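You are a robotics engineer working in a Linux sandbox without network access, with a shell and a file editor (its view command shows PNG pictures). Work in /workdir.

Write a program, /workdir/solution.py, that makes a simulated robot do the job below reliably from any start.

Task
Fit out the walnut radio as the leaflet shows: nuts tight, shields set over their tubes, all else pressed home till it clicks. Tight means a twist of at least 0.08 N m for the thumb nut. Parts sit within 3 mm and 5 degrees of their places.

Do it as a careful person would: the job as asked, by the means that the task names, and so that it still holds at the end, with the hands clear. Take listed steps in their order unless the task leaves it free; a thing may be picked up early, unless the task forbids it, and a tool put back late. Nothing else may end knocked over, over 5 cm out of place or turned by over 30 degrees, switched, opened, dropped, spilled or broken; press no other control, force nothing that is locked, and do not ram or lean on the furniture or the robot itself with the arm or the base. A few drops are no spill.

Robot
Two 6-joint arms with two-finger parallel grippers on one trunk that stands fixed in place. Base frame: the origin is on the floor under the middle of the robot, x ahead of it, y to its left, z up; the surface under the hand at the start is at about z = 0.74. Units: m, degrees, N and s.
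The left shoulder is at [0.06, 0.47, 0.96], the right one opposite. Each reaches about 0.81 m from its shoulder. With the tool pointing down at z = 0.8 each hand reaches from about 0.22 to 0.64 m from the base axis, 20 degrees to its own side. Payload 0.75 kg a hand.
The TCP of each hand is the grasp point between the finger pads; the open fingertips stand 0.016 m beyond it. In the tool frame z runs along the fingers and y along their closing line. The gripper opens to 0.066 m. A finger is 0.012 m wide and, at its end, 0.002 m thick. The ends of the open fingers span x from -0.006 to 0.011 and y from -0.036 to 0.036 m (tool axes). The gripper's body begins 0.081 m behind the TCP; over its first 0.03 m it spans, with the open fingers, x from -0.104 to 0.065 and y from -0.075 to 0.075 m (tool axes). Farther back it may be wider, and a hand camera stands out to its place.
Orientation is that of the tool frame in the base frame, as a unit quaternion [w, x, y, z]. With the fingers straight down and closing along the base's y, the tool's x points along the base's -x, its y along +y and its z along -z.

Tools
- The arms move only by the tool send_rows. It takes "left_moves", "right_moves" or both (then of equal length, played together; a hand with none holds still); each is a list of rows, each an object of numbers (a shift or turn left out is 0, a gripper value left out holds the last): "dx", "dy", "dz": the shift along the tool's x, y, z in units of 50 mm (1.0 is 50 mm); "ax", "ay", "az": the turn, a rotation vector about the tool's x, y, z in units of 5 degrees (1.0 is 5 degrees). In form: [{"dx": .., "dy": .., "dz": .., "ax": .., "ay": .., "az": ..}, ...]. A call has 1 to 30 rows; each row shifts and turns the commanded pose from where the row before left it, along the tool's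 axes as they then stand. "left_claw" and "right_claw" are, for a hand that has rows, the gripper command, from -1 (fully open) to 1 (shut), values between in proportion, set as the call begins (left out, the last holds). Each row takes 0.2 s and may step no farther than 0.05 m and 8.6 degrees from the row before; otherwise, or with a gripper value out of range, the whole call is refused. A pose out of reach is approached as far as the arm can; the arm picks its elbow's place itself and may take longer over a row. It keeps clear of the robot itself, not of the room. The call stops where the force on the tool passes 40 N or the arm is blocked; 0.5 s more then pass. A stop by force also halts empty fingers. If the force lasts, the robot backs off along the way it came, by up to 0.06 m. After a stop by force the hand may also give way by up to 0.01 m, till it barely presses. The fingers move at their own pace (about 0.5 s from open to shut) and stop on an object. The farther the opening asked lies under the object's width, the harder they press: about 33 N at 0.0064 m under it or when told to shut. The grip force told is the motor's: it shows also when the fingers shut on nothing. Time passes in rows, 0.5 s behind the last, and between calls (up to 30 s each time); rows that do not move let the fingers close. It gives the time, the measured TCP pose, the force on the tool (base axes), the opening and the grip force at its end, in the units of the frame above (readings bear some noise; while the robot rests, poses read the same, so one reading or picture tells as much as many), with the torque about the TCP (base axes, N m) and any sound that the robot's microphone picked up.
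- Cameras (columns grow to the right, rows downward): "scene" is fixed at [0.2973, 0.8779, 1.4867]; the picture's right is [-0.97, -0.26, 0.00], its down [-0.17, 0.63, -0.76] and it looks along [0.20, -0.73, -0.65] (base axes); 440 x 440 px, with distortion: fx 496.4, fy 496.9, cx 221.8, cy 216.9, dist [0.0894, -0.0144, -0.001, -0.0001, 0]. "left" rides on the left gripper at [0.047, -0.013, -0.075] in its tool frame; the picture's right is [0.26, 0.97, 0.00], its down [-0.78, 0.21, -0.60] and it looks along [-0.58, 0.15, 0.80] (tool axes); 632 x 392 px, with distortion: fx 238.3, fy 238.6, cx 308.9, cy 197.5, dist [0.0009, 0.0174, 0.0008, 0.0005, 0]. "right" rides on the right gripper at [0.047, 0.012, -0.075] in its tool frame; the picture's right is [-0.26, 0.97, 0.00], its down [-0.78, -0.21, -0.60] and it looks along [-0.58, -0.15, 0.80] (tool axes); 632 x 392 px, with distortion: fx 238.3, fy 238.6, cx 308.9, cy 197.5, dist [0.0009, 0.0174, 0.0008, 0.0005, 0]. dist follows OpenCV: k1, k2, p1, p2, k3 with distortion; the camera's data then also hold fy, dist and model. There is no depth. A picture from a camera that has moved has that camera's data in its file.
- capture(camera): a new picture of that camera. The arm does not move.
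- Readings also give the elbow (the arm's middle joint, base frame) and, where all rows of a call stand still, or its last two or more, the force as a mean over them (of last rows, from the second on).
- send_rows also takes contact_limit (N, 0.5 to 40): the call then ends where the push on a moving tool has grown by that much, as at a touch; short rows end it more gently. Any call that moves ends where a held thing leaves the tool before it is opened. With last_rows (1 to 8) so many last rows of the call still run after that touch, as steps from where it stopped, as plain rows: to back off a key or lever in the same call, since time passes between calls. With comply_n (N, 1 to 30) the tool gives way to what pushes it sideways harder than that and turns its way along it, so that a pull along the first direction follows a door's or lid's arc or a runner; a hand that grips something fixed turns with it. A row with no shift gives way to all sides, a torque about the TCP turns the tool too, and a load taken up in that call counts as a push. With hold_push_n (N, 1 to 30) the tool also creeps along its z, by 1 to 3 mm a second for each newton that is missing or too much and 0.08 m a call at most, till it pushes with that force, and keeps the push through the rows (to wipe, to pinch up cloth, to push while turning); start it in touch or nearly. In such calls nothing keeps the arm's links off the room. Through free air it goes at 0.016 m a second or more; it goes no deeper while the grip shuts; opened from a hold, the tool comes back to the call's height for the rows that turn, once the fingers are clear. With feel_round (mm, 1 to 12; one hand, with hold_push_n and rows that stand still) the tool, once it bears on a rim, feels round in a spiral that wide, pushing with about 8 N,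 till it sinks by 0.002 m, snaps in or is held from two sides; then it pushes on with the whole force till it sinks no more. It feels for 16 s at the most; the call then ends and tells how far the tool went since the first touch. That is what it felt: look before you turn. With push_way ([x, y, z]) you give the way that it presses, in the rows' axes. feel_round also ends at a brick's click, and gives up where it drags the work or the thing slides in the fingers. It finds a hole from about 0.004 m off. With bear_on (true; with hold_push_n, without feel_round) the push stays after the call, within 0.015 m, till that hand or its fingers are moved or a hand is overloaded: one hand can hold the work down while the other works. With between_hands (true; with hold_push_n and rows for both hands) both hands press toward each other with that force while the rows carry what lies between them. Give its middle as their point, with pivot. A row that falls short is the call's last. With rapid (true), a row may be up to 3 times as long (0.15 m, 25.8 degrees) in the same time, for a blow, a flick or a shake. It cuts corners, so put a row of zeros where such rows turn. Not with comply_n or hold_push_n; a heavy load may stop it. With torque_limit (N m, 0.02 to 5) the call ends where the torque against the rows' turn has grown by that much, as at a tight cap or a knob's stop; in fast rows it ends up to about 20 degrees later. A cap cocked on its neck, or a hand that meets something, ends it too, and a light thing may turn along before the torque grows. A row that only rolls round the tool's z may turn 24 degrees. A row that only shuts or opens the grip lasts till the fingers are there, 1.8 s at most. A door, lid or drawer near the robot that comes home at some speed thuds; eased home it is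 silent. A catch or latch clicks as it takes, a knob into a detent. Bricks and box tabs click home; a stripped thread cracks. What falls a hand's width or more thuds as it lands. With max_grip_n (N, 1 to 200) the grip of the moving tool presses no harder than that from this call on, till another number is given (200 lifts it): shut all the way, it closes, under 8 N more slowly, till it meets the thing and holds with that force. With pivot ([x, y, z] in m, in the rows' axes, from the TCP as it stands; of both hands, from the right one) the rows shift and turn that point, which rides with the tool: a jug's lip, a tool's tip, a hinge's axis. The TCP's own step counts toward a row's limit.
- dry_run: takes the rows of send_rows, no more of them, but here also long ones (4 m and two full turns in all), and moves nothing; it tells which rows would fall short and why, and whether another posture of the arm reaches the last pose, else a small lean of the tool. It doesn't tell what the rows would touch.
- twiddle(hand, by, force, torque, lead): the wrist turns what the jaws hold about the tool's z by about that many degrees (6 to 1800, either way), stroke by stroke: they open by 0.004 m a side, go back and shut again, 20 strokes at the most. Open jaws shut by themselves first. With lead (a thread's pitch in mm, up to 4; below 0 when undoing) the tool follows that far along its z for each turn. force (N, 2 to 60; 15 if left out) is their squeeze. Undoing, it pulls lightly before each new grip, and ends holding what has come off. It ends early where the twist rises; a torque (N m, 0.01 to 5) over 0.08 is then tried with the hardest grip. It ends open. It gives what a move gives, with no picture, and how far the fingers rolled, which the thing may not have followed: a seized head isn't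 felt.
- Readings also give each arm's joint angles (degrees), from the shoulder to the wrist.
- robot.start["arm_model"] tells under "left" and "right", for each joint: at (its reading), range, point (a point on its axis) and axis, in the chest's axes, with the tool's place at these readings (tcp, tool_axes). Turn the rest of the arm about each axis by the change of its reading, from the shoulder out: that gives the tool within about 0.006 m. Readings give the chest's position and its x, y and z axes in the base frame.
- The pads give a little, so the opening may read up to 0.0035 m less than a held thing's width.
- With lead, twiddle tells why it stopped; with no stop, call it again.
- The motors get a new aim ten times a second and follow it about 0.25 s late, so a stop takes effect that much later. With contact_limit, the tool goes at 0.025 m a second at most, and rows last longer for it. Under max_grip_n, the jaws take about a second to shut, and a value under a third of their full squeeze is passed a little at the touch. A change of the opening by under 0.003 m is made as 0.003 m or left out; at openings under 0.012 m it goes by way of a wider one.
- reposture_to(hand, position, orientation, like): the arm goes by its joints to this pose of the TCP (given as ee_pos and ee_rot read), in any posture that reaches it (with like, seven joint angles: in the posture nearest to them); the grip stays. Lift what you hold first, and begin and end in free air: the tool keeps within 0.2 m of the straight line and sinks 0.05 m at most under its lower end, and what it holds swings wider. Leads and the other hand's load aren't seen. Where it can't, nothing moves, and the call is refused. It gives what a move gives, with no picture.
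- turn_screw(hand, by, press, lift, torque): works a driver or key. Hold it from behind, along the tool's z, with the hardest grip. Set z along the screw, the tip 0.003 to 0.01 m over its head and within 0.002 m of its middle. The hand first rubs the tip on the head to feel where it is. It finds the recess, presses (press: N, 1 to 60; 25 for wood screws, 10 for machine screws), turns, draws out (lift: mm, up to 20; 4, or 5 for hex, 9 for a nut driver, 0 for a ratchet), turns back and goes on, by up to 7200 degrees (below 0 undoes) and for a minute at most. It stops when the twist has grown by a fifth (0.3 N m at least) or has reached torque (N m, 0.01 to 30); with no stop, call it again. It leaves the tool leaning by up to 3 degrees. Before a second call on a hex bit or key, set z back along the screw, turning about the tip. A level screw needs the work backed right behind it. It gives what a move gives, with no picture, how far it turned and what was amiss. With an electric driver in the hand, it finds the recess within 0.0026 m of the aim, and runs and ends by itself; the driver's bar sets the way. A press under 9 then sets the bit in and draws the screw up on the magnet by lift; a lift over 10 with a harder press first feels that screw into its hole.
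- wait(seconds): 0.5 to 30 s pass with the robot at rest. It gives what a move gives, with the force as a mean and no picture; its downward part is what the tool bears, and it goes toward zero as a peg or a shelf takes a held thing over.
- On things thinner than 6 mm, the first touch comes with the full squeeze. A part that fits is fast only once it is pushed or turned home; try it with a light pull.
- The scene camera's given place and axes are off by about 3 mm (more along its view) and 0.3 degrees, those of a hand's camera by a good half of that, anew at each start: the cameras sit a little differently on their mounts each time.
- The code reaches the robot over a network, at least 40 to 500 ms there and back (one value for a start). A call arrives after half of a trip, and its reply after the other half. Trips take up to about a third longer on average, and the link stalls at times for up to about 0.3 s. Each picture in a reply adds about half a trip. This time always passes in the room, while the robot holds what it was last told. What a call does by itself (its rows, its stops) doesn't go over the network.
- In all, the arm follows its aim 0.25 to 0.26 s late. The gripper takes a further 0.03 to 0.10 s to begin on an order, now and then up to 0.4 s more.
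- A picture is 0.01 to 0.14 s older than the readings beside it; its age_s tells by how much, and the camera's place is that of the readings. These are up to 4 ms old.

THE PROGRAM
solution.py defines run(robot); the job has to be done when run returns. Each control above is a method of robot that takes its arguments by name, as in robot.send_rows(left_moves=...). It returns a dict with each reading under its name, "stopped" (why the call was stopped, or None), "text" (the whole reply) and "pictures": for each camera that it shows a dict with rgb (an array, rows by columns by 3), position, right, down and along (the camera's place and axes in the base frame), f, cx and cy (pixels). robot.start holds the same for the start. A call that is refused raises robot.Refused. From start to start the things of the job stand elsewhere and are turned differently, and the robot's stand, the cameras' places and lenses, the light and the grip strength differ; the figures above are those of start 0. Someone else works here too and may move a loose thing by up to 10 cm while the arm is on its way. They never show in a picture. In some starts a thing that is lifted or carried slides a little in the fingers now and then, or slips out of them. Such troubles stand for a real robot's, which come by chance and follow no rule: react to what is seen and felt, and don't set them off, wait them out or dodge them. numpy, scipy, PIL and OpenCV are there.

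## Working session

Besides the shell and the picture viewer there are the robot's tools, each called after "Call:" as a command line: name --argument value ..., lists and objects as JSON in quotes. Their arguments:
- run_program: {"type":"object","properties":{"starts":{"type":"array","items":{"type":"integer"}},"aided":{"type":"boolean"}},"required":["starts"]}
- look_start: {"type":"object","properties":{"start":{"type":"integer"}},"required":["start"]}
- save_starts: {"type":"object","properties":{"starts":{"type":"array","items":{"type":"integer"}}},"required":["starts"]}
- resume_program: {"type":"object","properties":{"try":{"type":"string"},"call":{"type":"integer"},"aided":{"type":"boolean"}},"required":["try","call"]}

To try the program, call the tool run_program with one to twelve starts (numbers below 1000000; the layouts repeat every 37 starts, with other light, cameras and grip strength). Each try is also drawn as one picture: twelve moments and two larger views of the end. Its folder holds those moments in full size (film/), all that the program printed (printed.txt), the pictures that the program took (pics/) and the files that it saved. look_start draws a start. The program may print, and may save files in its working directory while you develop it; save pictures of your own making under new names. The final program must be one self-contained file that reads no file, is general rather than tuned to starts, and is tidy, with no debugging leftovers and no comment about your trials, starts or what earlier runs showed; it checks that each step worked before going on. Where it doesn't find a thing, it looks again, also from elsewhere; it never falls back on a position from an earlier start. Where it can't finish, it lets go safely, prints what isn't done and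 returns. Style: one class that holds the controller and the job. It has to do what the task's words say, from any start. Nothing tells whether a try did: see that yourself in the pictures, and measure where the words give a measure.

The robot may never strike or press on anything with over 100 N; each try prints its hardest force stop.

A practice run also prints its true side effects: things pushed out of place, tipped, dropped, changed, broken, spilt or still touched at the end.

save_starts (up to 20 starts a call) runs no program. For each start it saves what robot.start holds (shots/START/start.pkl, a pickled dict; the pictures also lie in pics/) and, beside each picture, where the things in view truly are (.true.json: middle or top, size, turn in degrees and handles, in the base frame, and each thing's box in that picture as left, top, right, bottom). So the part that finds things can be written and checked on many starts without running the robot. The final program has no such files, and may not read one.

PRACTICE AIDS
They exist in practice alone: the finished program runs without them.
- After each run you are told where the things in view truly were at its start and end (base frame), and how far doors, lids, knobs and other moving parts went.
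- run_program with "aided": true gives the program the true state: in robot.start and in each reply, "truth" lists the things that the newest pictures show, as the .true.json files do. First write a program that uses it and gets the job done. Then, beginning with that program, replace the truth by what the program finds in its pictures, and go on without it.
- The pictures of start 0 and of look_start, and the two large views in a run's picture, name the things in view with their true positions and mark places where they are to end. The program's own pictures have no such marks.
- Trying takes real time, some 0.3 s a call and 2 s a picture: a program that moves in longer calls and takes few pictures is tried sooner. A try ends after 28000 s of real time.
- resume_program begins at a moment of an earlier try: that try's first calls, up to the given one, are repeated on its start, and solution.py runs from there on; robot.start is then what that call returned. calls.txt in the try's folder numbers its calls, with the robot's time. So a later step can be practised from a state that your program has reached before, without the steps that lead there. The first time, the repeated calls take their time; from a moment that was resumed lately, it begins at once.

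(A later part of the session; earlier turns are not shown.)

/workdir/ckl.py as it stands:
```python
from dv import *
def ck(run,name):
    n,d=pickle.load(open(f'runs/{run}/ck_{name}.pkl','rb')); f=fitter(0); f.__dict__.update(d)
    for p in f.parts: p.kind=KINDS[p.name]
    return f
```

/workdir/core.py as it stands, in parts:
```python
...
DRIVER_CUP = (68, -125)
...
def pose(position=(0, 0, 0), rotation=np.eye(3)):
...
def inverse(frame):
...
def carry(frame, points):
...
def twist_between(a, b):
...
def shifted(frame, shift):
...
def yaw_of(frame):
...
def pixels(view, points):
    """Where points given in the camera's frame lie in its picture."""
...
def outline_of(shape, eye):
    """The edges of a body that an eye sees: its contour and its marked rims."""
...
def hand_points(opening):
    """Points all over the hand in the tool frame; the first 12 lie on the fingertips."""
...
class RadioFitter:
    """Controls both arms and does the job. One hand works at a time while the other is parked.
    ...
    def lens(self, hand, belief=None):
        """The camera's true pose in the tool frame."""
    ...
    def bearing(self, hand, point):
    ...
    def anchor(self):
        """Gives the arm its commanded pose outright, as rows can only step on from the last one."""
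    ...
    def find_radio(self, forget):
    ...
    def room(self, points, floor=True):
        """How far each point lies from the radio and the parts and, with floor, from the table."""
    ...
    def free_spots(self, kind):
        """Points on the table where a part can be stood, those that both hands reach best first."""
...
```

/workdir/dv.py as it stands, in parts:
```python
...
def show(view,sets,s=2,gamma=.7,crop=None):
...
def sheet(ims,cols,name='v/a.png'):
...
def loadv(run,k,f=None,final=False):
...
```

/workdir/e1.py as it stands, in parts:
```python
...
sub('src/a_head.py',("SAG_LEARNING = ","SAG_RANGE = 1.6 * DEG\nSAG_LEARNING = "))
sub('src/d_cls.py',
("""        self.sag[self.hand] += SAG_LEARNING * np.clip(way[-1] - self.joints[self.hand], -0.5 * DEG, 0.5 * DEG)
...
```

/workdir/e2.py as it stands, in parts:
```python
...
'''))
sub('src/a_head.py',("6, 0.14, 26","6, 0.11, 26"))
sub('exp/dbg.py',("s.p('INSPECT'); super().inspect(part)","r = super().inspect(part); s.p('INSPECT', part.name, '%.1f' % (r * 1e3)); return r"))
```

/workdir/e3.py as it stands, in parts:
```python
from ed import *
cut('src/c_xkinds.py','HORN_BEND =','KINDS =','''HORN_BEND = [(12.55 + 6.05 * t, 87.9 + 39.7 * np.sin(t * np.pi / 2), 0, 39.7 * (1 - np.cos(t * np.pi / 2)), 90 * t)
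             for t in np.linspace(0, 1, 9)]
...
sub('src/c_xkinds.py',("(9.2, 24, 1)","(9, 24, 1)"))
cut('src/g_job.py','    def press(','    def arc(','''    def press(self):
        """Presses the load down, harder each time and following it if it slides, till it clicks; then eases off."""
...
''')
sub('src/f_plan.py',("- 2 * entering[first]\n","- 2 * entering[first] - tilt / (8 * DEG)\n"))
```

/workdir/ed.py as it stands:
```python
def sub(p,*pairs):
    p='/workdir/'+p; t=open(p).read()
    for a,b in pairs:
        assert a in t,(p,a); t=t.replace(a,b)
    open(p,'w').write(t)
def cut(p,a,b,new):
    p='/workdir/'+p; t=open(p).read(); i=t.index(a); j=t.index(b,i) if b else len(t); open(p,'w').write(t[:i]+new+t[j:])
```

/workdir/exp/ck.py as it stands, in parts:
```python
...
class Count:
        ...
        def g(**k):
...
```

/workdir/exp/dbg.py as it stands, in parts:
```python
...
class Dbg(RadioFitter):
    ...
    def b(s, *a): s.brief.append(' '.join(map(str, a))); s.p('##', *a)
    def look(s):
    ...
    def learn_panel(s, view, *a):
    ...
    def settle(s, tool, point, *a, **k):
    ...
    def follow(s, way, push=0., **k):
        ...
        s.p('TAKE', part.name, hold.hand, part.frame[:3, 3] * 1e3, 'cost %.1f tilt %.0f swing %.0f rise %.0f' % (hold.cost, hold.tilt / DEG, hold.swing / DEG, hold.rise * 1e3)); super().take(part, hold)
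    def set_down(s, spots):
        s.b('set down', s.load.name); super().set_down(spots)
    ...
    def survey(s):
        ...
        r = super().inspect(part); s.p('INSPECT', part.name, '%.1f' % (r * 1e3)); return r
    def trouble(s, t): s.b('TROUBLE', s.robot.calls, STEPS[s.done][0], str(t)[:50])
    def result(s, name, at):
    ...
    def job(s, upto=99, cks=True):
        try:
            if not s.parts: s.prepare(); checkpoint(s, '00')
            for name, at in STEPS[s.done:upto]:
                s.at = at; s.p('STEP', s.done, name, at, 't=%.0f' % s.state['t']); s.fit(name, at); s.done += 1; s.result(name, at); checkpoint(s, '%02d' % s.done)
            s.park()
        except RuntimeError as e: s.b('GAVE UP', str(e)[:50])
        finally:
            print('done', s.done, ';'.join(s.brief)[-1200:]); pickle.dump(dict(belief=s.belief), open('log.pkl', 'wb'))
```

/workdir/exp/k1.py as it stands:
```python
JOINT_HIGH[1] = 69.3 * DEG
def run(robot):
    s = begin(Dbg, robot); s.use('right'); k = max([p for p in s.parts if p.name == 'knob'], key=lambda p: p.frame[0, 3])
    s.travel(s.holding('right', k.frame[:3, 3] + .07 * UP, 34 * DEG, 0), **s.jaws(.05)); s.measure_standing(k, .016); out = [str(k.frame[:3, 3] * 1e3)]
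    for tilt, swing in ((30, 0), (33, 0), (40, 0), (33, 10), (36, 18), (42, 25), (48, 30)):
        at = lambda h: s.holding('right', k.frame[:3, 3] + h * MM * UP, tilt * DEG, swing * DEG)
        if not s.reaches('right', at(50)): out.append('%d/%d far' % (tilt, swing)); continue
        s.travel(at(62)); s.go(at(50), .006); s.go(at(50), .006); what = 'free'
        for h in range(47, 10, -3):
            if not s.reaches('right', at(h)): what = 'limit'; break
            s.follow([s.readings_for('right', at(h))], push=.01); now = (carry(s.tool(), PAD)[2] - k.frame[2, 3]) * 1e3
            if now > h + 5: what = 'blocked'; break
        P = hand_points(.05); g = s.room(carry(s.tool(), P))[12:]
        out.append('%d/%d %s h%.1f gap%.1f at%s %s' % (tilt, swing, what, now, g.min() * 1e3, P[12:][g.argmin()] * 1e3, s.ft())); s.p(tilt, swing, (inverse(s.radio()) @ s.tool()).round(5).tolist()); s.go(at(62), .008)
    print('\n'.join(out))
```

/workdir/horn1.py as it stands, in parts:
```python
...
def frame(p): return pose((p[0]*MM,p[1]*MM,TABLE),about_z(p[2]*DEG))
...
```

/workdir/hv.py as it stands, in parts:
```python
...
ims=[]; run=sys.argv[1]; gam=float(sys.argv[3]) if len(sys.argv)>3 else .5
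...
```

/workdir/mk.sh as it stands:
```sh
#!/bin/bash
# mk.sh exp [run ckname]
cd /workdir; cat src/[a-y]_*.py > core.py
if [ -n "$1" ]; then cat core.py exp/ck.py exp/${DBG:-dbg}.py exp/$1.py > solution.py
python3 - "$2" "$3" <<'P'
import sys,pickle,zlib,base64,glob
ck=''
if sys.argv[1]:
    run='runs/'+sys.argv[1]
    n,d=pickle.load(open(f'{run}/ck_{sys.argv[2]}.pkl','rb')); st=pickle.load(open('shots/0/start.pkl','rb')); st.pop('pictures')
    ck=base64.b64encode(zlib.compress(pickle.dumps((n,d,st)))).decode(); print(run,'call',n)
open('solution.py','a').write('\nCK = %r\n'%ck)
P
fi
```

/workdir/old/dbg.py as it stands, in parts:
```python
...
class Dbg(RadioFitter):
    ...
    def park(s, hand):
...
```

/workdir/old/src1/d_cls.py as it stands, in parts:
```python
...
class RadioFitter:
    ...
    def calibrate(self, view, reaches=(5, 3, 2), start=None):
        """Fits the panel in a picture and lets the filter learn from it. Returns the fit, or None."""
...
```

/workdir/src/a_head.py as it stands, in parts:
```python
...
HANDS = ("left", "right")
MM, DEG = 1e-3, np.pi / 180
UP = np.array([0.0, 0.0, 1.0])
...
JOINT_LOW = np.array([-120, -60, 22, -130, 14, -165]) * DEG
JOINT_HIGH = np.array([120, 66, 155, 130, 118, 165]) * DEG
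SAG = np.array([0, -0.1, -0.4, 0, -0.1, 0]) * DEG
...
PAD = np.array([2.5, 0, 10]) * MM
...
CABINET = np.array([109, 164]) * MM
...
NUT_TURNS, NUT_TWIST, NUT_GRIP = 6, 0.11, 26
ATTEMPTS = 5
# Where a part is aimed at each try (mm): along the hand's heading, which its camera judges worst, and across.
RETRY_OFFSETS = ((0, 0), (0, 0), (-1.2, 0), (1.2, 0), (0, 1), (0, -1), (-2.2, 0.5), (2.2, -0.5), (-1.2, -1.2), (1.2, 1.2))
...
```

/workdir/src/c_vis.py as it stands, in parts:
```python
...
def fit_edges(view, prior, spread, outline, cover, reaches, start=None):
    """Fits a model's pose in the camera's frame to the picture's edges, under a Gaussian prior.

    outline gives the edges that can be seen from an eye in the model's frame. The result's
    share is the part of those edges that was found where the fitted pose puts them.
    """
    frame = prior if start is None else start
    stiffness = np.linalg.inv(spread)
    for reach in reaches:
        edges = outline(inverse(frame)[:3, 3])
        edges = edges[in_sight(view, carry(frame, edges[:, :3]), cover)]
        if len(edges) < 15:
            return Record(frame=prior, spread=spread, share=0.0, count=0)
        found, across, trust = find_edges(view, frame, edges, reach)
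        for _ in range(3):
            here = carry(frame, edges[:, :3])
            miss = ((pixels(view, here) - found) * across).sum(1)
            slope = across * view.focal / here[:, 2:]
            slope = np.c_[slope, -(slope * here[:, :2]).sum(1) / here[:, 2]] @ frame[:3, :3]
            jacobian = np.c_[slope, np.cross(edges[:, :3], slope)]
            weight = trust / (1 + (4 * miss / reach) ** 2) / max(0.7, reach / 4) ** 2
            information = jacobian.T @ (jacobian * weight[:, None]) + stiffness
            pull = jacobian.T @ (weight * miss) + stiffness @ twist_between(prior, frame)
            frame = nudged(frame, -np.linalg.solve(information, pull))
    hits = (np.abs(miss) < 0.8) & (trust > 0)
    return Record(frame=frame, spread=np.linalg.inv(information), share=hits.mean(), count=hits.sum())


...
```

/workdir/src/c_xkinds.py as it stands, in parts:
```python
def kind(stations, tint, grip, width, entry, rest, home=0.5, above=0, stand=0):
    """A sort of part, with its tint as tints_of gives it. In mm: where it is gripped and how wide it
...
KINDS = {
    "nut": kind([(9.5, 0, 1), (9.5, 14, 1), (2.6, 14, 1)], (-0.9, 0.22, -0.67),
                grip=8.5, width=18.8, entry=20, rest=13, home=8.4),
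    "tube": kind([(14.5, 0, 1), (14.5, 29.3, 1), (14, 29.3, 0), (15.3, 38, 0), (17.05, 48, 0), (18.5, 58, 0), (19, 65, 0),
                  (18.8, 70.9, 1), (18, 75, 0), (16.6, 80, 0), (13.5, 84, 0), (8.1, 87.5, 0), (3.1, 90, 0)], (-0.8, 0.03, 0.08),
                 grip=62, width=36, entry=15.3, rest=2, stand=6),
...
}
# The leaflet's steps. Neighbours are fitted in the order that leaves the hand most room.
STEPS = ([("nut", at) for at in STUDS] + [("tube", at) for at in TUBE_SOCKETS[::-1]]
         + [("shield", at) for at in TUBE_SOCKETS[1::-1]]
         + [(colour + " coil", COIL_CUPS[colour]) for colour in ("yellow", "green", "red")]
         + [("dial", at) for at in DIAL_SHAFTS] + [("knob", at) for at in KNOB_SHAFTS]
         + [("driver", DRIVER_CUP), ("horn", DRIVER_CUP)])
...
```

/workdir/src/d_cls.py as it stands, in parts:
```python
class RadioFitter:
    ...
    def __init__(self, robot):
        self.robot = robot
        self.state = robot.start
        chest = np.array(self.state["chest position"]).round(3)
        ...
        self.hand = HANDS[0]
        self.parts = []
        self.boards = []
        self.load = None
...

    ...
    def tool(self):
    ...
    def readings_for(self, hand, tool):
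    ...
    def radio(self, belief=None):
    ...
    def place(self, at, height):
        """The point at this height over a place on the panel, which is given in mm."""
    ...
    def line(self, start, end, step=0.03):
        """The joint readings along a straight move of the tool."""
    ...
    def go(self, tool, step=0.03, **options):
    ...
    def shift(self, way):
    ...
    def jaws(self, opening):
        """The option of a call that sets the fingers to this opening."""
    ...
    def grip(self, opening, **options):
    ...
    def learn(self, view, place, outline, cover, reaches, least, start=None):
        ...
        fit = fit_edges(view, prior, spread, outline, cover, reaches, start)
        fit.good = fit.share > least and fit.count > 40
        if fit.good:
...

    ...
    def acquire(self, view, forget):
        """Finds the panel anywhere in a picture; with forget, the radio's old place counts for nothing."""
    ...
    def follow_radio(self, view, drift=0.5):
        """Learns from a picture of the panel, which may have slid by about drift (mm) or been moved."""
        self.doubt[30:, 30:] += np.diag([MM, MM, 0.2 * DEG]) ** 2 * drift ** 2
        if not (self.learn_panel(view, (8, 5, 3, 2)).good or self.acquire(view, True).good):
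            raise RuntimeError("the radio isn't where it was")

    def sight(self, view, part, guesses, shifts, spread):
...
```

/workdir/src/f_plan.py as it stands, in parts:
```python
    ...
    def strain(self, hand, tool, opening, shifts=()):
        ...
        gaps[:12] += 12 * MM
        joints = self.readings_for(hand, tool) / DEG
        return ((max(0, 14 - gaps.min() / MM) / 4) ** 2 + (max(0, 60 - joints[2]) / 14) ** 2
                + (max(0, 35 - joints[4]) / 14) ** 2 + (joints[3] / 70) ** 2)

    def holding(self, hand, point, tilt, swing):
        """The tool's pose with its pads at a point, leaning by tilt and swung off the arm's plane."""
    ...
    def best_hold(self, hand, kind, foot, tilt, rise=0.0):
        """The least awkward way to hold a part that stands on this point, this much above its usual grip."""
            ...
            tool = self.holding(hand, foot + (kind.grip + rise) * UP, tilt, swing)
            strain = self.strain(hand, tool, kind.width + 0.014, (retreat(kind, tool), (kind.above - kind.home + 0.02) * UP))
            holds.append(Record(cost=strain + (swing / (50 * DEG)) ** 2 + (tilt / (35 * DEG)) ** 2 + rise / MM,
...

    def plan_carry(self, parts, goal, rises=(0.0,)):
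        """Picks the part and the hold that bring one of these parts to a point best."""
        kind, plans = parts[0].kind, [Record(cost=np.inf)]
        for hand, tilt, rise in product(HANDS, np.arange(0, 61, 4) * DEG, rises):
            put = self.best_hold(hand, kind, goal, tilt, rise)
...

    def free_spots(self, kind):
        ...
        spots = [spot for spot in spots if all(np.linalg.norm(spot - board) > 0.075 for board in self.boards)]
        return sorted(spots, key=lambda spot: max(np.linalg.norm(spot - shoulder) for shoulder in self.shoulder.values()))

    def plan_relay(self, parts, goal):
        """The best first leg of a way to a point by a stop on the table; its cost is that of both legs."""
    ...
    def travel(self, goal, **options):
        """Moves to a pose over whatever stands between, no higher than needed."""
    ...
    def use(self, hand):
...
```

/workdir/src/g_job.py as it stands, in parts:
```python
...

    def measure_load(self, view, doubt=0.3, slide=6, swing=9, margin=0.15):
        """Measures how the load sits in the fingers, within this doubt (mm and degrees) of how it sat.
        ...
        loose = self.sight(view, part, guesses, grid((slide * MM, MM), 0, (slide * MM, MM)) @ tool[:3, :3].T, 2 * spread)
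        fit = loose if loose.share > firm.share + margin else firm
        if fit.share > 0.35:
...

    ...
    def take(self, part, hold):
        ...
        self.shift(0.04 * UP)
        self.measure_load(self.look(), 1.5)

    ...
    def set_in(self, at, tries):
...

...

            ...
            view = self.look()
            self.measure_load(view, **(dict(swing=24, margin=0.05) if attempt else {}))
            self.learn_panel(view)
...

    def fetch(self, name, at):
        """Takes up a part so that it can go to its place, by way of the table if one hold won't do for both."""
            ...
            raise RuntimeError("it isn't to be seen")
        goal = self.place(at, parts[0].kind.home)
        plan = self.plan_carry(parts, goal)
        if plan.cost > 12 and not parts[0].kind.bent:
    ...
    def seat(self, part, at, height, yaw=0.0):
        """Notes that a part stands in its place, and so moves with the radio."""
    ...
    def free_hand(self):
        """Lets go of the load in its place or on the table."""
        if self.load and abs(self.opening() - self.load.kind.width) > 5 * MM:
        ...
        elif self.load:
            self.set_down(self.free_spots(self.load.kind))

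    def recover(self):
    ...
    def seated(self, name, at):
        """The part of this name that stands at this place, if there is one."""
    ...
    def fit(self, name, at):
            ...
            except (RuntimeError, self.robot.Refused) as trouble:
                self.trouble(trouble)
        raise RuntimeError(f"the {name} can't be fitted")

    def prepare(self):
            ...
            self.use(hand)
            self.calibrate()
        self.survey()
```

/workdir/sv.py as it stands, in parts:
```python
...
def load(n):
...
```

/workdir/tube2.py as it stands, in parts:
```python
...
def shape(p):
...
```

```bash
cd /workdir; rm -rf old/src5; cp -r src old/src5; cat > e4.py <<'E'
from ed import *
sub('src/a_head.py',('JOINT_HIGH = np.array([120, 66,','JOINT_HIGH = np.array([120, 68,'))
sub('src/c_vis.py',('share=0.0, count=0)','share=0.0, count=0, expected=len(edges))'),('share=hits.mean(), count=hits.sum())','share=hits.mean(), count=hits.sum(), expected=len(hits))'))
sub('src/d_cls.py',
('fit.good = fit.share > least and fit.count > 40','fit.good = fit.share > least and fit.count > (20 if start is None else 70)'),
('''        self.doubt[30:, 30:] += np.diag([MM, MM, 0.2 * DEG]) ** 2 * drift ** 2
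        if not (self.learn_panel(view, (8, 5, 3, 2)).good or self.acquire(view, True).good):
            raise RuntimeError("the radio isn't where it was")
''','''        step = np.diag(np.r_[np.zeros(30), MM, MM, 0.2 * DEG] ** 2)
        kept = self.doubt = self.doubt + step * drift ** 2
        fit = self.learn_panel(view, (8, 5, 3, 2))
        if fit.share > 0.42 or fit.expected < 25:
            return
        self.doubt = kept + step * 5 ** 2
        if not self.learn_panel(view, (12, 10, 8, 5, 3, 2)).good:
            self.doubt = kept
            if not self.acquire(view, True).good:
                raise RuntimeError("the radio isn't where it was")
'''),
('''        self.parts = []
''','''        self.first_radio = None
        self.parts = []
'''))
sub('src/f_plan.py',
('''        joints = self.readings_for(hand, tool) / DEG
        return ((max(0, 14 - gaps.min() / MM) / 4) ** 2 + (max(0, 60 - joints[2]) / 14) ** 2
                + (max(0, 35 - joints[4]) / 14) ** 2 + (joints[3] / 70) ** 2)
''','''        if gaps.min() < -2 * MM:
            return np.inf
        joints, straightest = self.readings_for(hand, tool) / DEG, min(self.readings_for(hand, each)[2] for each in poses) / DEG
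        return ((max(0, 14 - gaps.min() / MM) / 4) ** 2 + (max(0, 60 - joints[2]) / 14) ** 2 + (max(0, 38 - straightest) / 6) ** 2
                + (max(0, 35 - joints[4]) / 14) ** 2 + (joints[3] / 70) ** 2)
'''),
('(kind.above - kind.home + 0.02) * UP','(kind.above - kind.home + 0.032) * UP'),
('for hand, tilt, rise in product(HANDS, np.arange(0, 61, 4) * DEG, rises):','for hand, tilt, rise in product(HANDS, TILTS, rises):'))
sub('src/a_head.py',('ATTEMPTS = 5\n','TILTS = np.arange(0, 61, 4) * DEG\nATTEMPTS = 5\n'))
sub('src/c_xkinds.py',("# The leaflet's steps.",'''SHAFT = kind([(3, 0, 1), (3, 12, 1)], (0, 0, 0), grip=10, width=6, entry=12, rest=0)
# The leaflet's steps.'''))
sub('src/g_job.py',
('swing=9, margin=0.15):','swing=9, margin=0.3):'),
('fit = loose if loose.share > firm.share + margin else firm','fit = loose if loose.score + loose.share > firm.score + firm.share + margin else firm'),
('self.measure_load(self.look(), 1.5)','self.measure_load(self.look(), 1.5, margin=0.05)'),
('dict(swing=24, margin=0.05)','dict(swing=24, margin=0.15)'),
('''    def fetch(self, name, at):''','''    def draw_radio(self, at):
        """Draws the radio a little toward its front by the bare shaft at this place."""
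        foot = self.place(at, 0)
        hold = self.plan_carry([Record(kind=SHAFT, frame=pose(foot))], foot).hold
        self.use(hold.hand)

        def over(height):
            return self.holding(self.hand, self.place(at, SHAFT.grip + height), hold.tilt, hold.swing)

        self.travel(over(0.03), **self.jaws(0.024))
        self.follow_radio(self.look())
        self.go(over(0.006), 0.006)
        self.settle(over(0), PAD, 1.5 * MM, 1.5 * MM)
        self.grip(0, max_grip_n=200)
        self.follow(self.line(self.tool(), shifted(over(0), -0.03 * self.radio()[:3, 0]), 3 * MM), push=0.1)
        self.follow([self.joints[self.hand]])
        self.grip(0.024)
        self.shift(0.12 * UP)
        self.find_radio(forget=True)

    def make_room(self, parts):
        """Draws the radio forward, by a few centimetres at most, while these parts all stand too close behind it to be gripped."""
        for _ in range(4):
            x, y, _ = carry(inverse(self.radio()), [part.frame[:3, 3] for part in parts]).T
            moved = twist_between(self.first_radio, self.radio())
            bare = [at for name, at in STEPS if name in ("dial", "knob") and not self.seated(name, at)]
            if (not bare or x.min() < CABINET[0] or np.hypot(*moved[:2]) > 0.028 or abs(moved[5]) > 17 * DEG
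                    or any(self.best_hold(hand, part.kind, part.frame[:3, 3], tilt).cost < 8
                           for part, hand, tilt in product(parts, HANDS, TILTS)) or np.abs(y).min() > CABINET[1] + 0.02):
                return
            self.draw_radio(min(bare, key=lambda at: abs(at[1] * MM - y[0])))

    def fetch(self, name, at):'''),
('''        goal = self.place(at, parts[0].kind.home)
''','''        self.make_room(parts)
        goal = self.place(at, parts[0].kind.home)
'''),
('''            self.calibrate()
        self.survey()''','''            self.calibrate()
        self.first_radio = self.radio()
        self.survey()'''))
sub('exp/ck.py',('''    return s
''','''    if s.first_radio is None: s.first_radio = s.radio()
    return s
'''))
sub('exp/dbg.py',('''    def set_down(s, spots):''','''    def draw_radio(s, at):
        super().draw_radio(at); m = twist_between(s.first_radio, s.radio()); s.b('drawn', m[:2] * 1e3, '%.1f' % (m[5] / DEG))
    def set_down(s, spots):'''))
E
python3 e4.py; ./mk.sh; ls runs/031_start2/ck* runs/031_start7/ck* | tr '\n' ' '; cat > pl2.py <<'E'
from ckl import *
import sys
def sim(f):
    out=[]
    for name,at in STEPS:
        parts=[p for p in f.parts if p.name==name and p.seat is None]; k=KINDS[name]; goal=f.place(at,k.home)
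        p=f.plan_carry(parts,goal); t=''
        if p.cost>12 and not k.bent:
            r=f.plan_relay(parts,goal)
            if r.cost+3<p.cost: p=r; t='r'
        if p.cost<np.inf: out.append('%s%s%s%.0f/%.0f'%(name[0],p.hold.hand[0].upper(),t,p.cost,p.hold.tilt/DEG)); part=p.part
        else: out.append(name[0]+'--'); part=parts[0]
        f.seat(part,at,k.home)
    return ' '.join(out)
if __name__=='__main__':
    for run in sys.argv[1:]: print(run,sim(ck(run,'00')),flush=True)
E
for r in 031_start0 031_start14 031_start2 031_start7; do python3 pl2.py $r & done; wait
```

```text
runs/031_start2/ck_00.pkl runs/031_start2/ck_01.pkl runs/031_start2/ck_02.pkl runs/031_start2/ck_03.pkl runs/031_start2/ck_04.pkl runs/031_start2/ck_05.pkl runs/031_start2/ck_06.pkl runs/031_start2/ck_07.pkl runs/031_start2/ck_08.pkl runs/031_start2/ck_09.pkl runs/031_start2/ck_10.pkl runs/031_start2/ck_11.pkl runs/031_start2/ck_12.pkl runs/031_start2/ck_13.pkl runs/031_start2/ck_14.pkl runs/031_start7/ck_00.pkl runs/031_start7/ck_01.pkl runs/031_start7/ck_02.pkl runs/031_start7/ck_03.pkl runs/031_start7/ck_04.pkl runs/031_start7/ck_05.pkl runs/031_start7/ck_06.pkl runs/031_start7/ck_07.pkl runs/031_start7/ck_08.pkl runs/031_start7/ck_09.pkl runs/031_start7/ck_10.pkl runs/031_start7/ck_11.pkl runs/031_start7/ck_12.pkl runs/031_start7/ck_13.pkl runs/031_start7/ck_14.pkl 031_start0 nR2/24 nR1/16 tL9/48 tL6/40 tL6/32 tL5/24 sL9/40 sL5/28 yL6/32 gL7/20 rL4/12 dL0/12 dR6/44 kR3/20 kR1/12 dR3/32 hR20/60
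031_start7 nR0/12 nR0/12 tL7/40 tL5/28 tL4/20 tL3/16 sL4/24 sL4/20 yL7/32 gL5/8 rL7/36 dR6/44 dR3/28 kR2/20 k-- dR1/20 h--
031_start2 nR0/8 nR0/12 tL7/40 tL6/32 tL4/20 tL4/16 sL5/28 sL4/20 yL6/20 gL4/12 rL4/12 dR7/44 dR3/28 kR1/8 k-- dR1/16 hR24/60
031_start14 nR0/12 nR0/8 tR7/44 tLr15/16 tL10/48 tL7/40 sL26/56 sL7/44 yL11/52 gL9/36 rL8/40 dR5/40 dR3/24 kR0/8 kR0/0 dR1/20 hR10/36
```

```bash
cd /workdir; cat > t8.py <<'E'
from ckl import *
import sys
for run in ('031_start7','031_start2','031_start0','031_start14','030_start1'):
    try: f=ck(run,'00')
    except Exception as e: print(e); continue
    for name,at in STEPS[:-1]:
        p=[p for p in f.parts if p.name==name and p.seat is None][0]; f.seat(p,at,p.kind.home)
    h=[p for p in f.parts if p.name=='horn'][0]; k=h.kind
    print(run,h.frame[:3,3].round(3),'yaw %.0f'%(yaw_of(h.frame)/DEG),'bearing %.0f'%(f.bearing('right',h.frame[:3,3])/DEG))
    for t in range(28,77,8):
        a=f.best_hold('right',k,h.frame[:3,3],t*DEG); b=f.best_hold('right',k,f.place(DRIVER_CUP,k.home),t*DEG)
        T=f.holding('right',h.frame[:3,3]+k.grip*UP,t*DEG,a.swing if a.cost<1e9 else 0); P=hand_points(.035); g=f.room(carry(T,P))[12:]
        print('  ',t,'pick %.1f/%.0f put %.1f/%.0f'%(a.cost,a.swing/DEG,b.cost,b.swing/DEG),(f.readings_for('right',T)/DEG).round(),'gap %.0f'%(g.min()*1e3),(P[12:][g.argmin()]*1e3).round())
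E
python3 t8.py
```

```text
031_start7 [ 0.729 -0.266  0.746] yaw -102 bearing 17
   28 pick inf/-90 put 0.6/0 [17. 77. 12. -1. 67. -1.] gap -18 [ -4. -58. -80.]
   36 pick inf/-90 put 1.1/0 [17. 63. 44. -1. 41. -1.] gap -18 [-16. -58. -80.]
   44 pick inf/-90 put 2.3/15 [17. 58. 57. -1. 25. -0.] gap -17 [-28. -58. -80.]
   52 pick inf/-90 put 3.5/30 [17. 57. 65. -2. 10.  1.] gap -8 [-28. -58. -80.]
   60 pick inf/-90 put 4.8/45 [  17.   57.   71. -179.   11.  177.] gap -2 [-28. -58. -80.]
   68 pick 17.2/-30 put 6.1/45 [ 28.  64.  60. -99.  41. 117.] gap 11 [-8. 18. -8.]
   76 pick 14.8/-30 put 7.4/45 [  28.   67.   61. -113.   47.  130.] gap 6 [ 65. -28. -66.]
031_start2 [ 0.729 -0.269  0.746] yaw -98 bearing 17
   28 pick inf/-90 put 0.6/0 [17. 71. 25.  2. 55. -3.] gap -20 [-16. -58. -80.]
   36 pick inf/-90 put 1.3/-15 [17. 61. 47.  2. 35. -3.] gap -18 [-28. -58. -80.]
   44 pick inf/-90 put 2.4/-30 [17. 57. 59.  2. 19. -3.] gap -12 [-28. -58. -80.]
   52 pick inf/-90 put 3.6/-30 [17. 56. 67.  2.  4. -3.] gap -3 [-28. -58. -80.]
   60 pick 19.2/-30 put 4.9/-45 [ 26.  62.  59. -80.  33. 100.] gap 9 [-8. 18. -8.]
   68 pick 16.1/-30 put 6.1/-45 [ 27.  63.  62. -98.  37. 117.] gap 11 [-8. 18. -8.]
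   76 pick 13.9/-30 put 7.6/45 [  28.   66.   63. -111.   43.  130.] gap 6 [ 65. -28. -66.]
031_start0 [ 0.702 -0.287  0.746] yaw -102 bearing 16
   28 pick inf/-90 put 4.3/0 [15. 58. 50.  1. 45. -1.] gap -18 [-16. -54. -80.]
   36 pick inf/-90 put 1.1/0 [15. 53. 63.  1. 29. -1.] gap -17 [-28. -58. -80.]
   44 pick inf/-90 put 1.9/-15 [15. 51. 72.  1. 15. -1.] gap -16 [-28. -58. -80.]
   52 pick 19.5/-45 put 3.2/-30 [ 27.  62.  53. -60.  50.  92.] gap 8 [ -8. -18.  -8.]
   60 pick 15.9/-45 put 4.5/-30 [ 29.  63.  57. -74.  51. 104.] gap 9 [-8. 18. -8.]
   68 pick 13.3/-45 put 5.9/-45 [ 30.  65.  58. -85.  54. 115.] gap 11 [-8. 18. -8.]
   76 pick 11.8/-45 put 7.2/45 [ 31.  68.  58. -95.  59. 123.] gap 6 [ 65. -28. -66.]
031_start14 [ 0.666 -0.398  0.746] yaw -56 bearing 7
   28 pick 9.4/-60 put 0.6/0 [ 16.  57.  53. -32.  61.  80.] gap 6 [-8. 18. -8.]
   36 pick 8.3/-60 put 1.2/0 [ 18.  56.  58. -42.  59.  89.] gap 6 [-8. 18. -8.]
   44 pick 7.9/-60 put 2.3/30 [ 21.  56.  61. -53.  58.  98.] gap 7 [ -8. -18.  -8.]
   52 pick 7.8/-60 put 3.5/30 [ 23.  58.  62. -63.  60. 107.] gap 8 [-8. 18. -8.]
   60 pick 7.7/-45 put 4.8/45 [ 22.  52.  80. -86.  48. 121.] gap 9 [-8. 18. -8.]
   68 pick 7.9/-45 put 6.0/45 [ 24.  55.  80. -96.  53. 130.] gap 11 [-8. 18. -8.]
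   76 pick 12.0/-45 put 7.3/45 [  25.   59.   80. -104.   60.  137.] gap 6 [ 65. -28. -66.]
[Errno 2] No such file or directory: 'runs/030_start1/ck_00.pkl'
```

```bash
cd /workdir; sed -i 's/^TILTS = np.arange(0, 61, 4)/TILTS = np.arange(0, 73, 4)/' src/a_head.py; ./mk.sh; ls runs/*/ck_00.pkl | tr '\n' ' '; nproc; cat > t9.py <<'E'
from ckl import *
import sys
for run in sys.argv[1:]:
    f=ck(run,'00')
    for p in f.parts: p.seat=None
    for name,at in STEPS[:-1]:
        p=[p for p in f.parts if p.name==name and p.seat is None]
        if p: f.seat(p[0],at,p[0].kind.home)
    h=[p for p in f.parts if p.name=='horn']
    if not h: continue
    h=h[0]; k=h.kind; p=f.plan_carry([h],f.place(DRIVER_CUP,k.home))
    print(run,h.frame[:3,3].round(3),'yaw %.0f'%(yaw_of(h.frame)/DEG),'%.1f'%p.cost,*([p.hold.tilt/DEG,p.hold.swing/DEG] if p.cost<1e9 else []))
E
python3 t9.py $(ls -d runs/02[5-9]*/ck_00.pkl runs/03*/ck_00.pkl | cut -d/ -f2) 2>&1 | tail -20
```

```text
runs/027_start0/ck_00.pkl runs/027_start1/ck_00.pkl runs/027_start12/ck_00.pkl runs/031_start0/ck_00.pkl runs/031_start14/ck_00.pkl runs/031_start2/ck_00.pkl runs/031_start7/ck_00.pkl 2
027_start0 [ 0.708 -0.287  0.746] yaw -90 17.0 68.0 -45.0
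027_start1 [ 0.72  -0.209  0.746] yaw -90 20.9 72.0 -29.999999999999996
027_start12 [ 0.741 -0.227  0.746] yaw -90 22.5 59.99999999999999 -29.999999999999996
031_start0 [ 0.702 -0.287  0.746] yaw -102 18.9 72.0 -45.0
031_start14 [ 0.666 -0.398  0.746] yaw -56 9.5 36.0 -59.99999999999999
031_start2 [ 0.729 -0.269  0.746] yaw -98 21.6 72.0 -29.999999999999996
031_start7 [ 0.729 -0.266  0.746] yaw -102 22.6 72.0 -29.999999999999996
```

```bash
cd /workdir; cat > e4.py <<'E'
from ed import *
sub('src/a_head.py',('np.arange(0, 73, 4)','np.arange(0, 69, 4)'))
sub('src/g_job.py',
('''                self.trouble(trouble)
''','''                self.report(f"{name}: {trouble}")
'''),
('''            self.set_down(self.free_spots(self.load.kind))
''','''            self.set_down([self.load.frame[:3, 3]] if self.load.kind.bent else self.free_spots(self.load.kind))
'''),
('''        """Lets go of the load in its place or on the table."""''','''        """Lets go of the load in its place or on the table; the horn goes back to where it stood."""'''))
open('src/g_job.py','a').write('''
    def report(self, text):
        print(text)

    def finish(self):
        """Leaves the working hand empty and clear of the bench."""
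        try:
            if self.load:
                self.anchor()
                self.free_hand()
            self.park()
        except (RuntimeError, self.robot.Refused) as trouble:
            self.report(f"The hand couldn't be taken clear: {trouble}")

    def work(self):
        try:
            self.prepare()
            for name, at in STEPS:
                self.fit(name, at)
                self.done += 1
        except (RuntimeError, self.robot.Refused) as trouble:
            self.report(f"Stopped, as {trouble}. Not fitted: " + ", ".join(name for name, _ in STEPS[self.done:]))
        self.finish()
''')
open('src/z_run.py','w').write('''

def run(robot):
    RadioFitter(robot).work()
''')
sub('exp/dbg.py',("def trouble(s, t): s.b('TROUBLE', s.robot.calls, STEPS[s.done][0], str(t)[:50])","def report(s, t): s.b('TROUBLE', s.robot.calls, str(t)[:60])"),
("s.b('GAVE UP', str(e)[:50])","s.b('GAVE UP', str(e)[:50]); s.finish()"))
E
python3 e4.py; ./mk.sh f1
```

```text
(no output)
```

Call:
run_program --starts '[7,14,2,0]' --aided true

```text
start 7: the program ran to its end; ended at 1477 s after 504 calls; force stops 0; side effects: none; picture: runs/033_start7/film.png
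truly, at the start (base frame, m): walnut radio middle [0.478, 0.035, 0.78], turned -89.0 degrees; tube shield middle [0.597, 0.257, 0.79], turned -66.0 degrees; tube shield middle [0.625, 0.396, 0.79], turned -68.0 degrees; thumb nut middle [0.578, -0.33, 0.747], turned -109.0 degrees; thumb nut middle [0.503, -0.332, 0.747], turned -96.0 degrees; radio tube middle [0.431, 0.362, 0.791], turned -86.0 degrees; radio tube middle [0.501, 0.367, 0.791], turned -86.0 degrees; radio tube middle [0.436, 0.292, 0.791], turned -86.0 degrees; radio tube middle [0.506, 0.297, 0.791], turned -86.0 degrees; red coil middle [0.737, 0.36, 0.771], turned -119.0 degrees; green coil middle [0.356, 0.39, 0.771], turned -114.0 degrees; yellow coil middle [0.483, 0.463, 0.771], turned -78.0 degrees; tuning dial middle [0.402, -0.191, 0.752], turned -109.0 degrees; tuning dial middle [0.365, -0.283, 0.752], turned -108.0 degrees; small knob middle [0.633, -0.07, 0.752], turned -88.0 degrees; small knob middle [0.569, -0.165, 0.752], turned -70.0 degrees
truly, at the end (base frame, m): walnut radio middle [0.478, 0.035, 0.78], turned -89.0 degrees; tube shield middle [0.597, 0.257, 0.79], turned -66.0 degrees; tube shield middle [0.625, 0.396, 0.79], turned -68.0 degrees; thumb nut middle [0.478, -0.103, 0.815], turned -99.0 degrees; thumb nut middle [0.476, -0.053, 0.815], turned -83.0 degrees; radio tube middle [0.546, -0.027, 0.845], turned -70.0 degrees; radio tube middle [0.499, 0.367, 0.791], turned -86.0 degrees; radio tube middle [0.434, 0.293, 0.791], turned -86.0 degrees; radio tube middle [0.539, 0.04, 0.85], turned -143.0 degrees; red coil middle [0.737, 0.36, 0.771], turned -119.0 degrees; green coil middle [0.356, 0.39, 0.771], turned -114.0 degrees; yellow coil middle [0.483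, 0.463, 0.771], turned -78.0 degrees; tuning dial middle [0.402, -0.191, 0.752], turned -109.0 degrees; tuning dial middle [0.365, -0.283, 0.752], turned -108.0 degrees; horn driver middle [0.597, -0.23, 0.763], turned -89.0 degrees; horn middle [0.714, -0.308, 0.84], turned -11.0 degrees
done 3 survey v14-25 17 42s;miss tube;TROUBLE 310 tube: it didn't click;survey v72-83 17 29s;TROUBLE 358 tube: it didn't click;survey v87-98 17 29s;TROUBLE 408 tube: it didn't click;survey v102-113 17 29s;TROUBLE 455 tube: it didn't click;survey v117-128 17 28s;TROUBLE 503 tube: it didn't click;GAVE UP the tube can't be fitted

start 14: the program ran to its end; ended at 1891 s after 783 calls; force stops 0; side effects: none; picture: runs/033_start14/film.png
truly, at the start (base frame, m): walnut radio middle [0.567, -0.048, 0.78], turned -94.0 degrees; tube shield middle [0.648, 0.182, 0.79], turned -82.0 degrees; tube shield middle [0.649, 0.277, 0.79], turned -58.0 degrees; thumb nut middle [0.551, -0.37, 0.747], turned -102.0 degrees; thumb nut middle [0.548, -0.437, 0.747], turned -51.0 degrees; radio tube middle [0.359, 0.244, 0.791], turned -72.0 degrees; radio tube middle [0.426, 0.265, 0.791], turned -72.0 degrees; radio tube middle [0.38, 0.177, 0.791], turned -72.0 degrees; radio tube middle [0.447, 0.199, 0.791], turned -72.0 degrees; red coil middle [0.743, 0.276, 0.771], turned -106.0 degrees; green coil middle [0.389, 0.337, 0.771], turned -70.0 degrees; yellow coil middle [0.53, 0.355, 0.771], turned -97.0 degrees; tuning dial middle [0.444, -0.284, 0.752], turned -69.0 degrees; tuning dial middle [0.36, -0.346, 0.752], turned -102.0 degrees; small knob middle [0.579, -0.262, 0.752], turned -106.0 degrees; small knob middle [0.513, -0.313, 0.752], turned -91.0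 degrees
truly, at the end (base frame, m): walnut radio middle [0.566, -0.048, 0.78], turned -94.0 degrees; tube shield middle [0.642, 0.068, 0.85], turned -121.0 degrees; tube shield middle [0.637, 0.007, 0.85], turned -4.0 degrees; thumb nut middle [0.555, -0.136, 0.815], turned -79.0 degrees; thumb nut middle [0.551, -0.186, 0.815], turned -31.0 degrees; radio tube middle [0.632, -0.055, 0.845], turned 152.0 degrees; radio tube middle [0.627, -0.117, 0.845], turned -89.0 degrees; red coil middle [0.573, 0.043, 0.831], turned -115.0 degrees; green coil middle [0.568, -0.018, 0.831], turned -137.0 degrees; yellow coil middle [0.564, -0.08, 0.831], turned -176.0 degrees; tuning dial middle [0.509, 0.071, 0.813], turned -89.0 degrees; tuning dial middle [0.503, -0.003, 0.813], turned -138.0 degrees; small knob middle [0.497, -0.088, 0.813], turned -87.0 degrees; small knob middle [0.492, -0.153, 0.813], turned -75.0 degrees; horn middle [0.582, -0.176, 0.922], turned -92.0 degrees; tube block middle [0.402, 0.219, 0.748], turned -72.0 degrees
done 17 survey v10-21 17 58s;TROUBLE 269 tube: it is out of reach;set down tube;survey v65-76 17 42s;miss driver

start 2: the program ran to its end; ended at 2254 s after 877 calls; force stops 0; side effects: none; picture: runs/033_start2/film.png
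truly, at the start (base frame, m): walnut radio middle [0.484, 0.036, 0.78], turned -93.0 degrees; tube shield middle [0.614, 0.275, 0.79], turned -104.0 degrees; tube shield middle [0.648, 0.365, 0.79], turned -70.0 degrees; thumb nut middle [0.596, -0.306, 0.747], turned -92.0 degrees; thumb nut middle [0.485, -0.332, 0.747], turned -95.0 degrees; radio tube middle [0.386, 0.358, 0.791], turned -103.0 degrees; radio tube middle [0.455, 0.342, 0.791], turned -103.0 degrees; radio tube middle [0.37, 0.29, 0.791], turned -103.0 degrees; radio tube middle [0.439, 0.274, 0.791], turned -103.0 degrees; red coil middle [0.563, 0.485, 0.771], turned -73.0 degrees; green coil middle [0.452, 0.478, 0.771], turned -58.0 degrees; yellow coil middle [0.545, 0.371, 0.771], turned -121.0 degrees; tuning dial middle [0.378, -0.195, 0.752], turned -76.0 degrees; tuning dial middle [0.385, -0.299, 0.752], turned -87.0 degrees; small knob middle [0.645, -0.081, 0.752], turned -84.0 degrees; small knob middle [0.467, -0.253, 0.752], turned -59.0 degrees
truly, at the end (base frame, m): walnut radio middle [0.458, 0.02, 0.78], turned -100.0 degrees; tube shield middle [0.543, 0.129, 0.85], turned -137.0 degrees; tube shield middle [0.533, 0.069, 0.85], turned -131.0 degrees; thumb nut middle [0.439, -0.066, 0.815], turned -73.0 degrees; thumb nut middle [0.43, -0.115, 0.815], turned -93.0 degrees; radio tube middle [0.512, -0.055, 0.845], turned -92.0 degrees; radio tube middle [0.522, 0.006, 0.845], turned -89.0 degrees; radio tube middle [0.544, 0.129, 0.845], turned -98.0 degrees; red coil middle [0.474, 0.11, 0.831], turned -120.0 degrees; green coil middle [0.463, 0.049, 0.831], turned -110.0 degrees; yellow coil middle [0.452, -0.012, 0.831], turned -164.0 degrees; tuning dial middle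 [0.413, 0.145, 0.813], turned -6.0 degrees; tuning dial middle [0.4, 0.071, 0.813], turned -5.0 degrees; small knob middle [0.374, -0.077, 0.813], turned -37.0 degrees; small knob middle [0.385, -0.013, 0.813], turned -41.0 degrees; horn driver middle [0.501, -0.115, 0.823], turned -54.0 degrees
done 17 survey v14-25 17 52s;TROUBLE 497 dial: it isn't where it was seen;survey v132-143 17 30s;>> 619 stopped in row 12 (right hand): the held thing left the tool;drawn [-3.2 -3.1] -1.2;drawn [-7.5 -5.6] -2.3;>> 643 stopped in row 12 (right hand): the held thing left the tool;drawn [-10.5  -7.6] -3.2;drawn [-14.   -9.6] -4.1;TROUBLE 660 knob: no hand can bring it to its place;survey v177-188 17 22s;drawn [-16.4 -11.1] -4.8;drawn [-19.8 -12.9] -5.7;drawn [-22.5 -14.3] -6.3;drawn [-25.8 -16.6] -7.1;miss knob

start 0: the program ran to its end; ended at 1963 s after 806 calls; force stops 0; side effects: none; picture: runs/033_start0/film.png
truly, at the start (base frame, m): walnut radio middle [0.551, 0.059, 0.78], turned -96.0 degrees; tube shield middle [0.687, 0.277, 0.79], turned -84.0 degrees; tube shield middle [0.665, 0.356, 0.79], turned -66.0 degrees; thumb nut middle [0.583, -0.321, 0.747], turned -116.0 degrees; thumb nut middle [0.526, -0.378, 0.747], turned -107.0 degrees; radio tube middle [0.432, 0.362, 0.791], turned -92.0 degrees; radio tube middle [0.502, 0.359, 0.791], turned -92.0 degrees; radio tube middle [0.429, 0.292, 0.791], turned -92.0 degrees; radio tube middle [0.499, 0.29, 0.791], turned -92.0 degrees; red coil middle [0.645, 0.433, 0.771], turned -85.0 degrees; green coil middle [0.424, 0.468, 0.771], turned -64.0 degrees; yellow coil middle [0.525, 0.438, 0.771], turned -63.0 degrees; tuning dial middle [0.343, -0.054, 0.752], turned -70.0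 degrees; tuning dial middle [0.47, -0.2, 0.752], turned -94.0 degrees; small knob middle [0.535, -0.175, 0.752], turned -89.0 degrees; small knob middle [0.513, -0.263, 0.752], turned -75.0 degrees
truly, at the end (base frame, m): walnut radio middle [0.554, 0.059, 0.78], turned -95.0 degrees; tube shield middle [0.625, 0.112, 0.85], turned -144.0 degrees; tube shield middle [0.631, 0.173, 0.85], turned -95.0 degrees; thumb nut middle [0.542, -0.028, 0.815], turned -87.0 degrees; thumb nut middle [0.537, -0.078, 0.815], turned -75.0 degrees; radio tube middle [0.614, -0.01, 0.845], turned -153.0 degrees; radio tube middle [0.619, 0.051, 0.845], turned -153.0 degrees; red coil middle [0.562, 0.151, 0.831], turned -113.0 degrees; green coil middle [0.557, 0.089, 0.831], turned -147.0 degrees; yellow coil middle [0.551, 0.028, 0.831], turned -146.0 degrees; tuning dial middle [0.499, 0.18, 0.813], turned -41.0 degrees; tuning dial middle [0.492, 0.105, 0.813], turned -29.0 degrees; small knob middle [0.484, 0.021, 0.813], turned -42.0 degrees; small knob middle [0.478, -0.044, 0.813], turned -55.0 degrees; horn driver middle [0.608, -0.072, 0.823], turned -63.0 degrees; horn middle [0.569, -0.067, 0.921], turned -97.0 degrees
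done 17 survey v12-23 17 47s;miss horn;miss horn;>> 768 pop
```

```bash
cd /workdir; awk '/STEP 3 /,/TROUBLE 358/' runs/033_start7/log.txt | grep -v search | cut -c1-190
```

```text
 268 STEP 3 tube (68, -2) t=878
 268 TAKE tube left [519. 292. 746.] cost 4.2 tilt 28 swing 30 rise 0
 270  v64 tube  sc0.62 sh0.59 n112 d[-2.   5.4  0.6] lean[-0.1 -0.2]
 272  v65 tube  sc0.53 sh0.53 n109 d[ 1.3  0.3 -1.3] lean[-0.2 -0.3]
 274  settled in 1 [ 0.4 -0.6  0.6]
 277  v66 tube HELD sc0.61 sh0.69 n107 d[-0.2 -0.2  1.5] lean[-0.7 -0.5] | sc0.62 sh0.65 n103 d[ 1.3  0.3 -1.7] lean[ 0.5 -0.4]
 279  v67 tube HELD sc0.53 sh0.72 n111 d[-0.2 -0.  -0.1] lean[-0.1  0.2] | sc0.56 sh0.74 n116 d[-0.2 -0.1 -0.1] lean[-0.   0.3]
 279  panel v67 True 0.81 n115 tool shift [-0.1  0.1 -0. ]
 281  v68 tube HELD sc0.39 sh0.39 n57 d[ 0.  -0.2  0.4] lean[0.2 0.1] | sc0.52 sh0.50 n76 d[ 1.9 -1.4 -1.1] lean[-0.3 -0.3]
 281  panel v68 True 0.75 n113 tool shift [-0.1  0.1 -0. ]
 283  v69 tube HELD sc0.45 sh0.49 n74 d[ 0.1 -0.3  0.1] lean[-0.1  0.5] | sc0.51 sh0.59 n88 d[ 0.7 -1.   0.3] lean[-0.6  1.4]
 283  panel v69 True 0.74 n111 tool shift [ 0.1 -0.1 -0.1]
 289  settled in 6 [-0.6  0.1  0.4]
 290  pushed 0.1 [ 1.1  1.4 12.3 -0.4 -0.1] F[ 8 -7 -1] T-0.01 w33.3 g33
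 291  pushed 0.1 [ 0.7  0.6 12.2 -0.6  0.2] F[-5  6 -1] T-0.04 w33.3 g33
 291 LOWER tube [0. 0.] False
 291 ## miss tube
 293  v70 tube HELD sc0.49 sh0.45 n68 d[ 0.2 -0.3  0. ] lean[-0.1  0.3] | sc0.55 sh0.60 n91 d[-4.   3.2  0.5] lean[ 6.  -5.5]
 293  panel v70 True 0.86 n117 tool shift [-0.1  0.  -0. ]
 296  settled in 3 [-0.7 -0.  -1.1]
 297  pushed 0.1 [-0.4  0.9 12.  -0.   0. ] F[ 3 -4  1] T0.03 w33.3 g32
 298  pushed 0.1 [-0.8  1.5 11.  -0.2  0. ] F[-1  2  0] T0.04 w33.3 g32
 298 LOWER tube [0. 0.] True
 299  pushed 0.3 [ 0.9 -0.  11.4 -0.4  0.2] F[-7  7  3] T0.01 w33.3 g33
 300  pushed 8 [ 1.8 -0.5 11.7 -0.7  0.5] F[ 1  0 10] T-0.05 w33.3 g33
 301  pushed 14 [ 0.2  1.  10.7 -0.3  0.1] F[-2  2 16] T0.01 w33.3 g33
 302  pushed 20 [ 0.4  1.3 10.5 -0.5  0. ] F[-3  3 24] T0.03 w33.3 g32
 303  pushed 26 [-1.9  2.8  7.9  0.  -0.2] F[-4  3 27] T-0.03 w33.0 g33
 304  pushed 30 [-2.1  3.4  7.5  0.1 -0.3] F[-5  6 32] T0.04 w32.8 g33
 305  pushed 33 [-5.5  6.9 -6.6  0.9 -1.2] F[-1  2 28] T0.02 w31.2 g33
 306  pushed 33 [-4.1  5.6 -9.   0.5 -0.8] F[-4  5 32] T-0.04 w30.7 g33
 307  pushed 3.0 [-4.6  4.8 -9.7  0.5 -0.9] F[ 8 -7  4] T-0.04 w30.4 g33
 308  pushed 2 [-4.5  4.8 -9.6  0.4 -0.9] F[ 3 -4  0] T-0.07 w30.4 g34
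 310 ## TROUBLE 310 tube: it didn't click
 313  panel v71 True 0.83 n519 tool shift [-0.5 -0.9 -0. ]
 338 ## survey v72-83 17 29s
 341  v84 tube  sc0.50 sh0.57 n64 d[-6.   6.9 -0.9] lean[0.1 0.1]
 343  v85 tube  sc0.49 sh0.51 n96 d[ 0.9 -2.3 -0.3] lean[ 0.1 -0. ]
 346  settled in 2 [-1.3 -0.1  0.1]
 348  pushed 8 [-4.   4.7  0.7 -0.3  0.2] F[-4  4 14] T0.01 w33.0 g33
 349  pushed 14 [-4.1  5.   0.7 -0.1  0.2] F[-1  1 18] T0.03 w33.0 g33
 350  pushed 20 [-3.9  5.1  0.8 -0.3  0.1] F[-1  0 23] T-0.01 w33.0 g32
 351  pushed 26 [-3.5  5.7  0.8 -0.4 -0. ] F[ 0  0 29] T-0.06 w33.0 g32
 352  pushed 30 [-3.9  5.8  0.5 -0.1  0.1] F[ 1 -1 31] T-0.11 w32.8 g33
 353  pushed 33 [-4.   6.   0.1 -0.2 -0. ] F[ 3 -1 34] T-0.10 w32.8 g32
 354  pushed 33 [-4.   6.3 -0.1 -0.1 -0.1] F[ 0  2 36] T-0.04 w32.8 g32
 355  pushed 3.0 [-4.6  5.3 -0.7  0.  -0.1] F[0 0 6] T-0.07 w32.8 g32
 356  pushed 2 [-4.6  5.2 -0.7  0.  -0.1] F[-1 -1  7] T-0.06 w32.8 g32
 358 ## TROUBLE 358 tube: it didn't click
```

```bash
cd /workdir; cat hv.py | head -30; cat > t10.py <<'E'
from dv import *
import sys
run=sys.argv[1]; ims=[]
for k in eval(sys.argv[2]):
    f,v=loadv(run,k); 
    try: f2,v2=loadv(run,k+1)
    except Exception: f2=f
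    p=f.load; sets=[]
    if p:
        for held,col in ((p.held,(255,0,0)),)+(((f2.load.held,(0,255,0)),) if f2.load else ()):
            F=inverse(f.lens(v.hand))@held; e=outline_of(p.kind.shape,inverse(F)[:3,3]); sets.append((pixels(v,carry(F,e[::2,:3])),col))
        c=pixels(v,carry(F,p.kind.shape.middle))
    else: c=np.array([316,196])
    ims.append(show(v,sets,s=float(sys.argv[3]) if len(sys.argv)>3 else 2,crop=(c,int(sys.argv[4]) if len(sys.argv)>4 else 130)))
sheet(ims,3)
E
python3 t10.py 033_start7 '[66,67,68,69,70,84]'
```

```text
import sys
from dv import *
ims=[]; run=sys.argv[1]; gam=float(sys.argv[3]) if len(sys.argv)>3 else .5
for k in eval(sys.argv[2]):
    f,v=loadv(run,k); p=f.load; f.measure_load(v); F=inverse(f.lens(v.hand))@p.held
    e=outline_of(p.kind.shape,inverse(F)[:3,3]); e=e[in_sight(v,carry(F,e[:,:3]),f.cover(v,p))]
    found,across,trust=find_edges(v,F,e,2); uv=pixels(v,carry(F,e[:,:3])); hit=(np.abs(((uv-found)*across).sum(1))<.8)&(trust>0); R=np.ptp(uv,axis=0).max()/2+12
    print(k,p.held[:3,3]*1e3,p.held[:3,2])
    ims.append(show(v,[(uv[hit],(0,255,0)),(uv[~hit],(255,0,0))],s=200/R,gamma=gam,crop=((uv.min(0)+uv.max(0))/2,R))[40:-40])
sheet(ims,3)
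```

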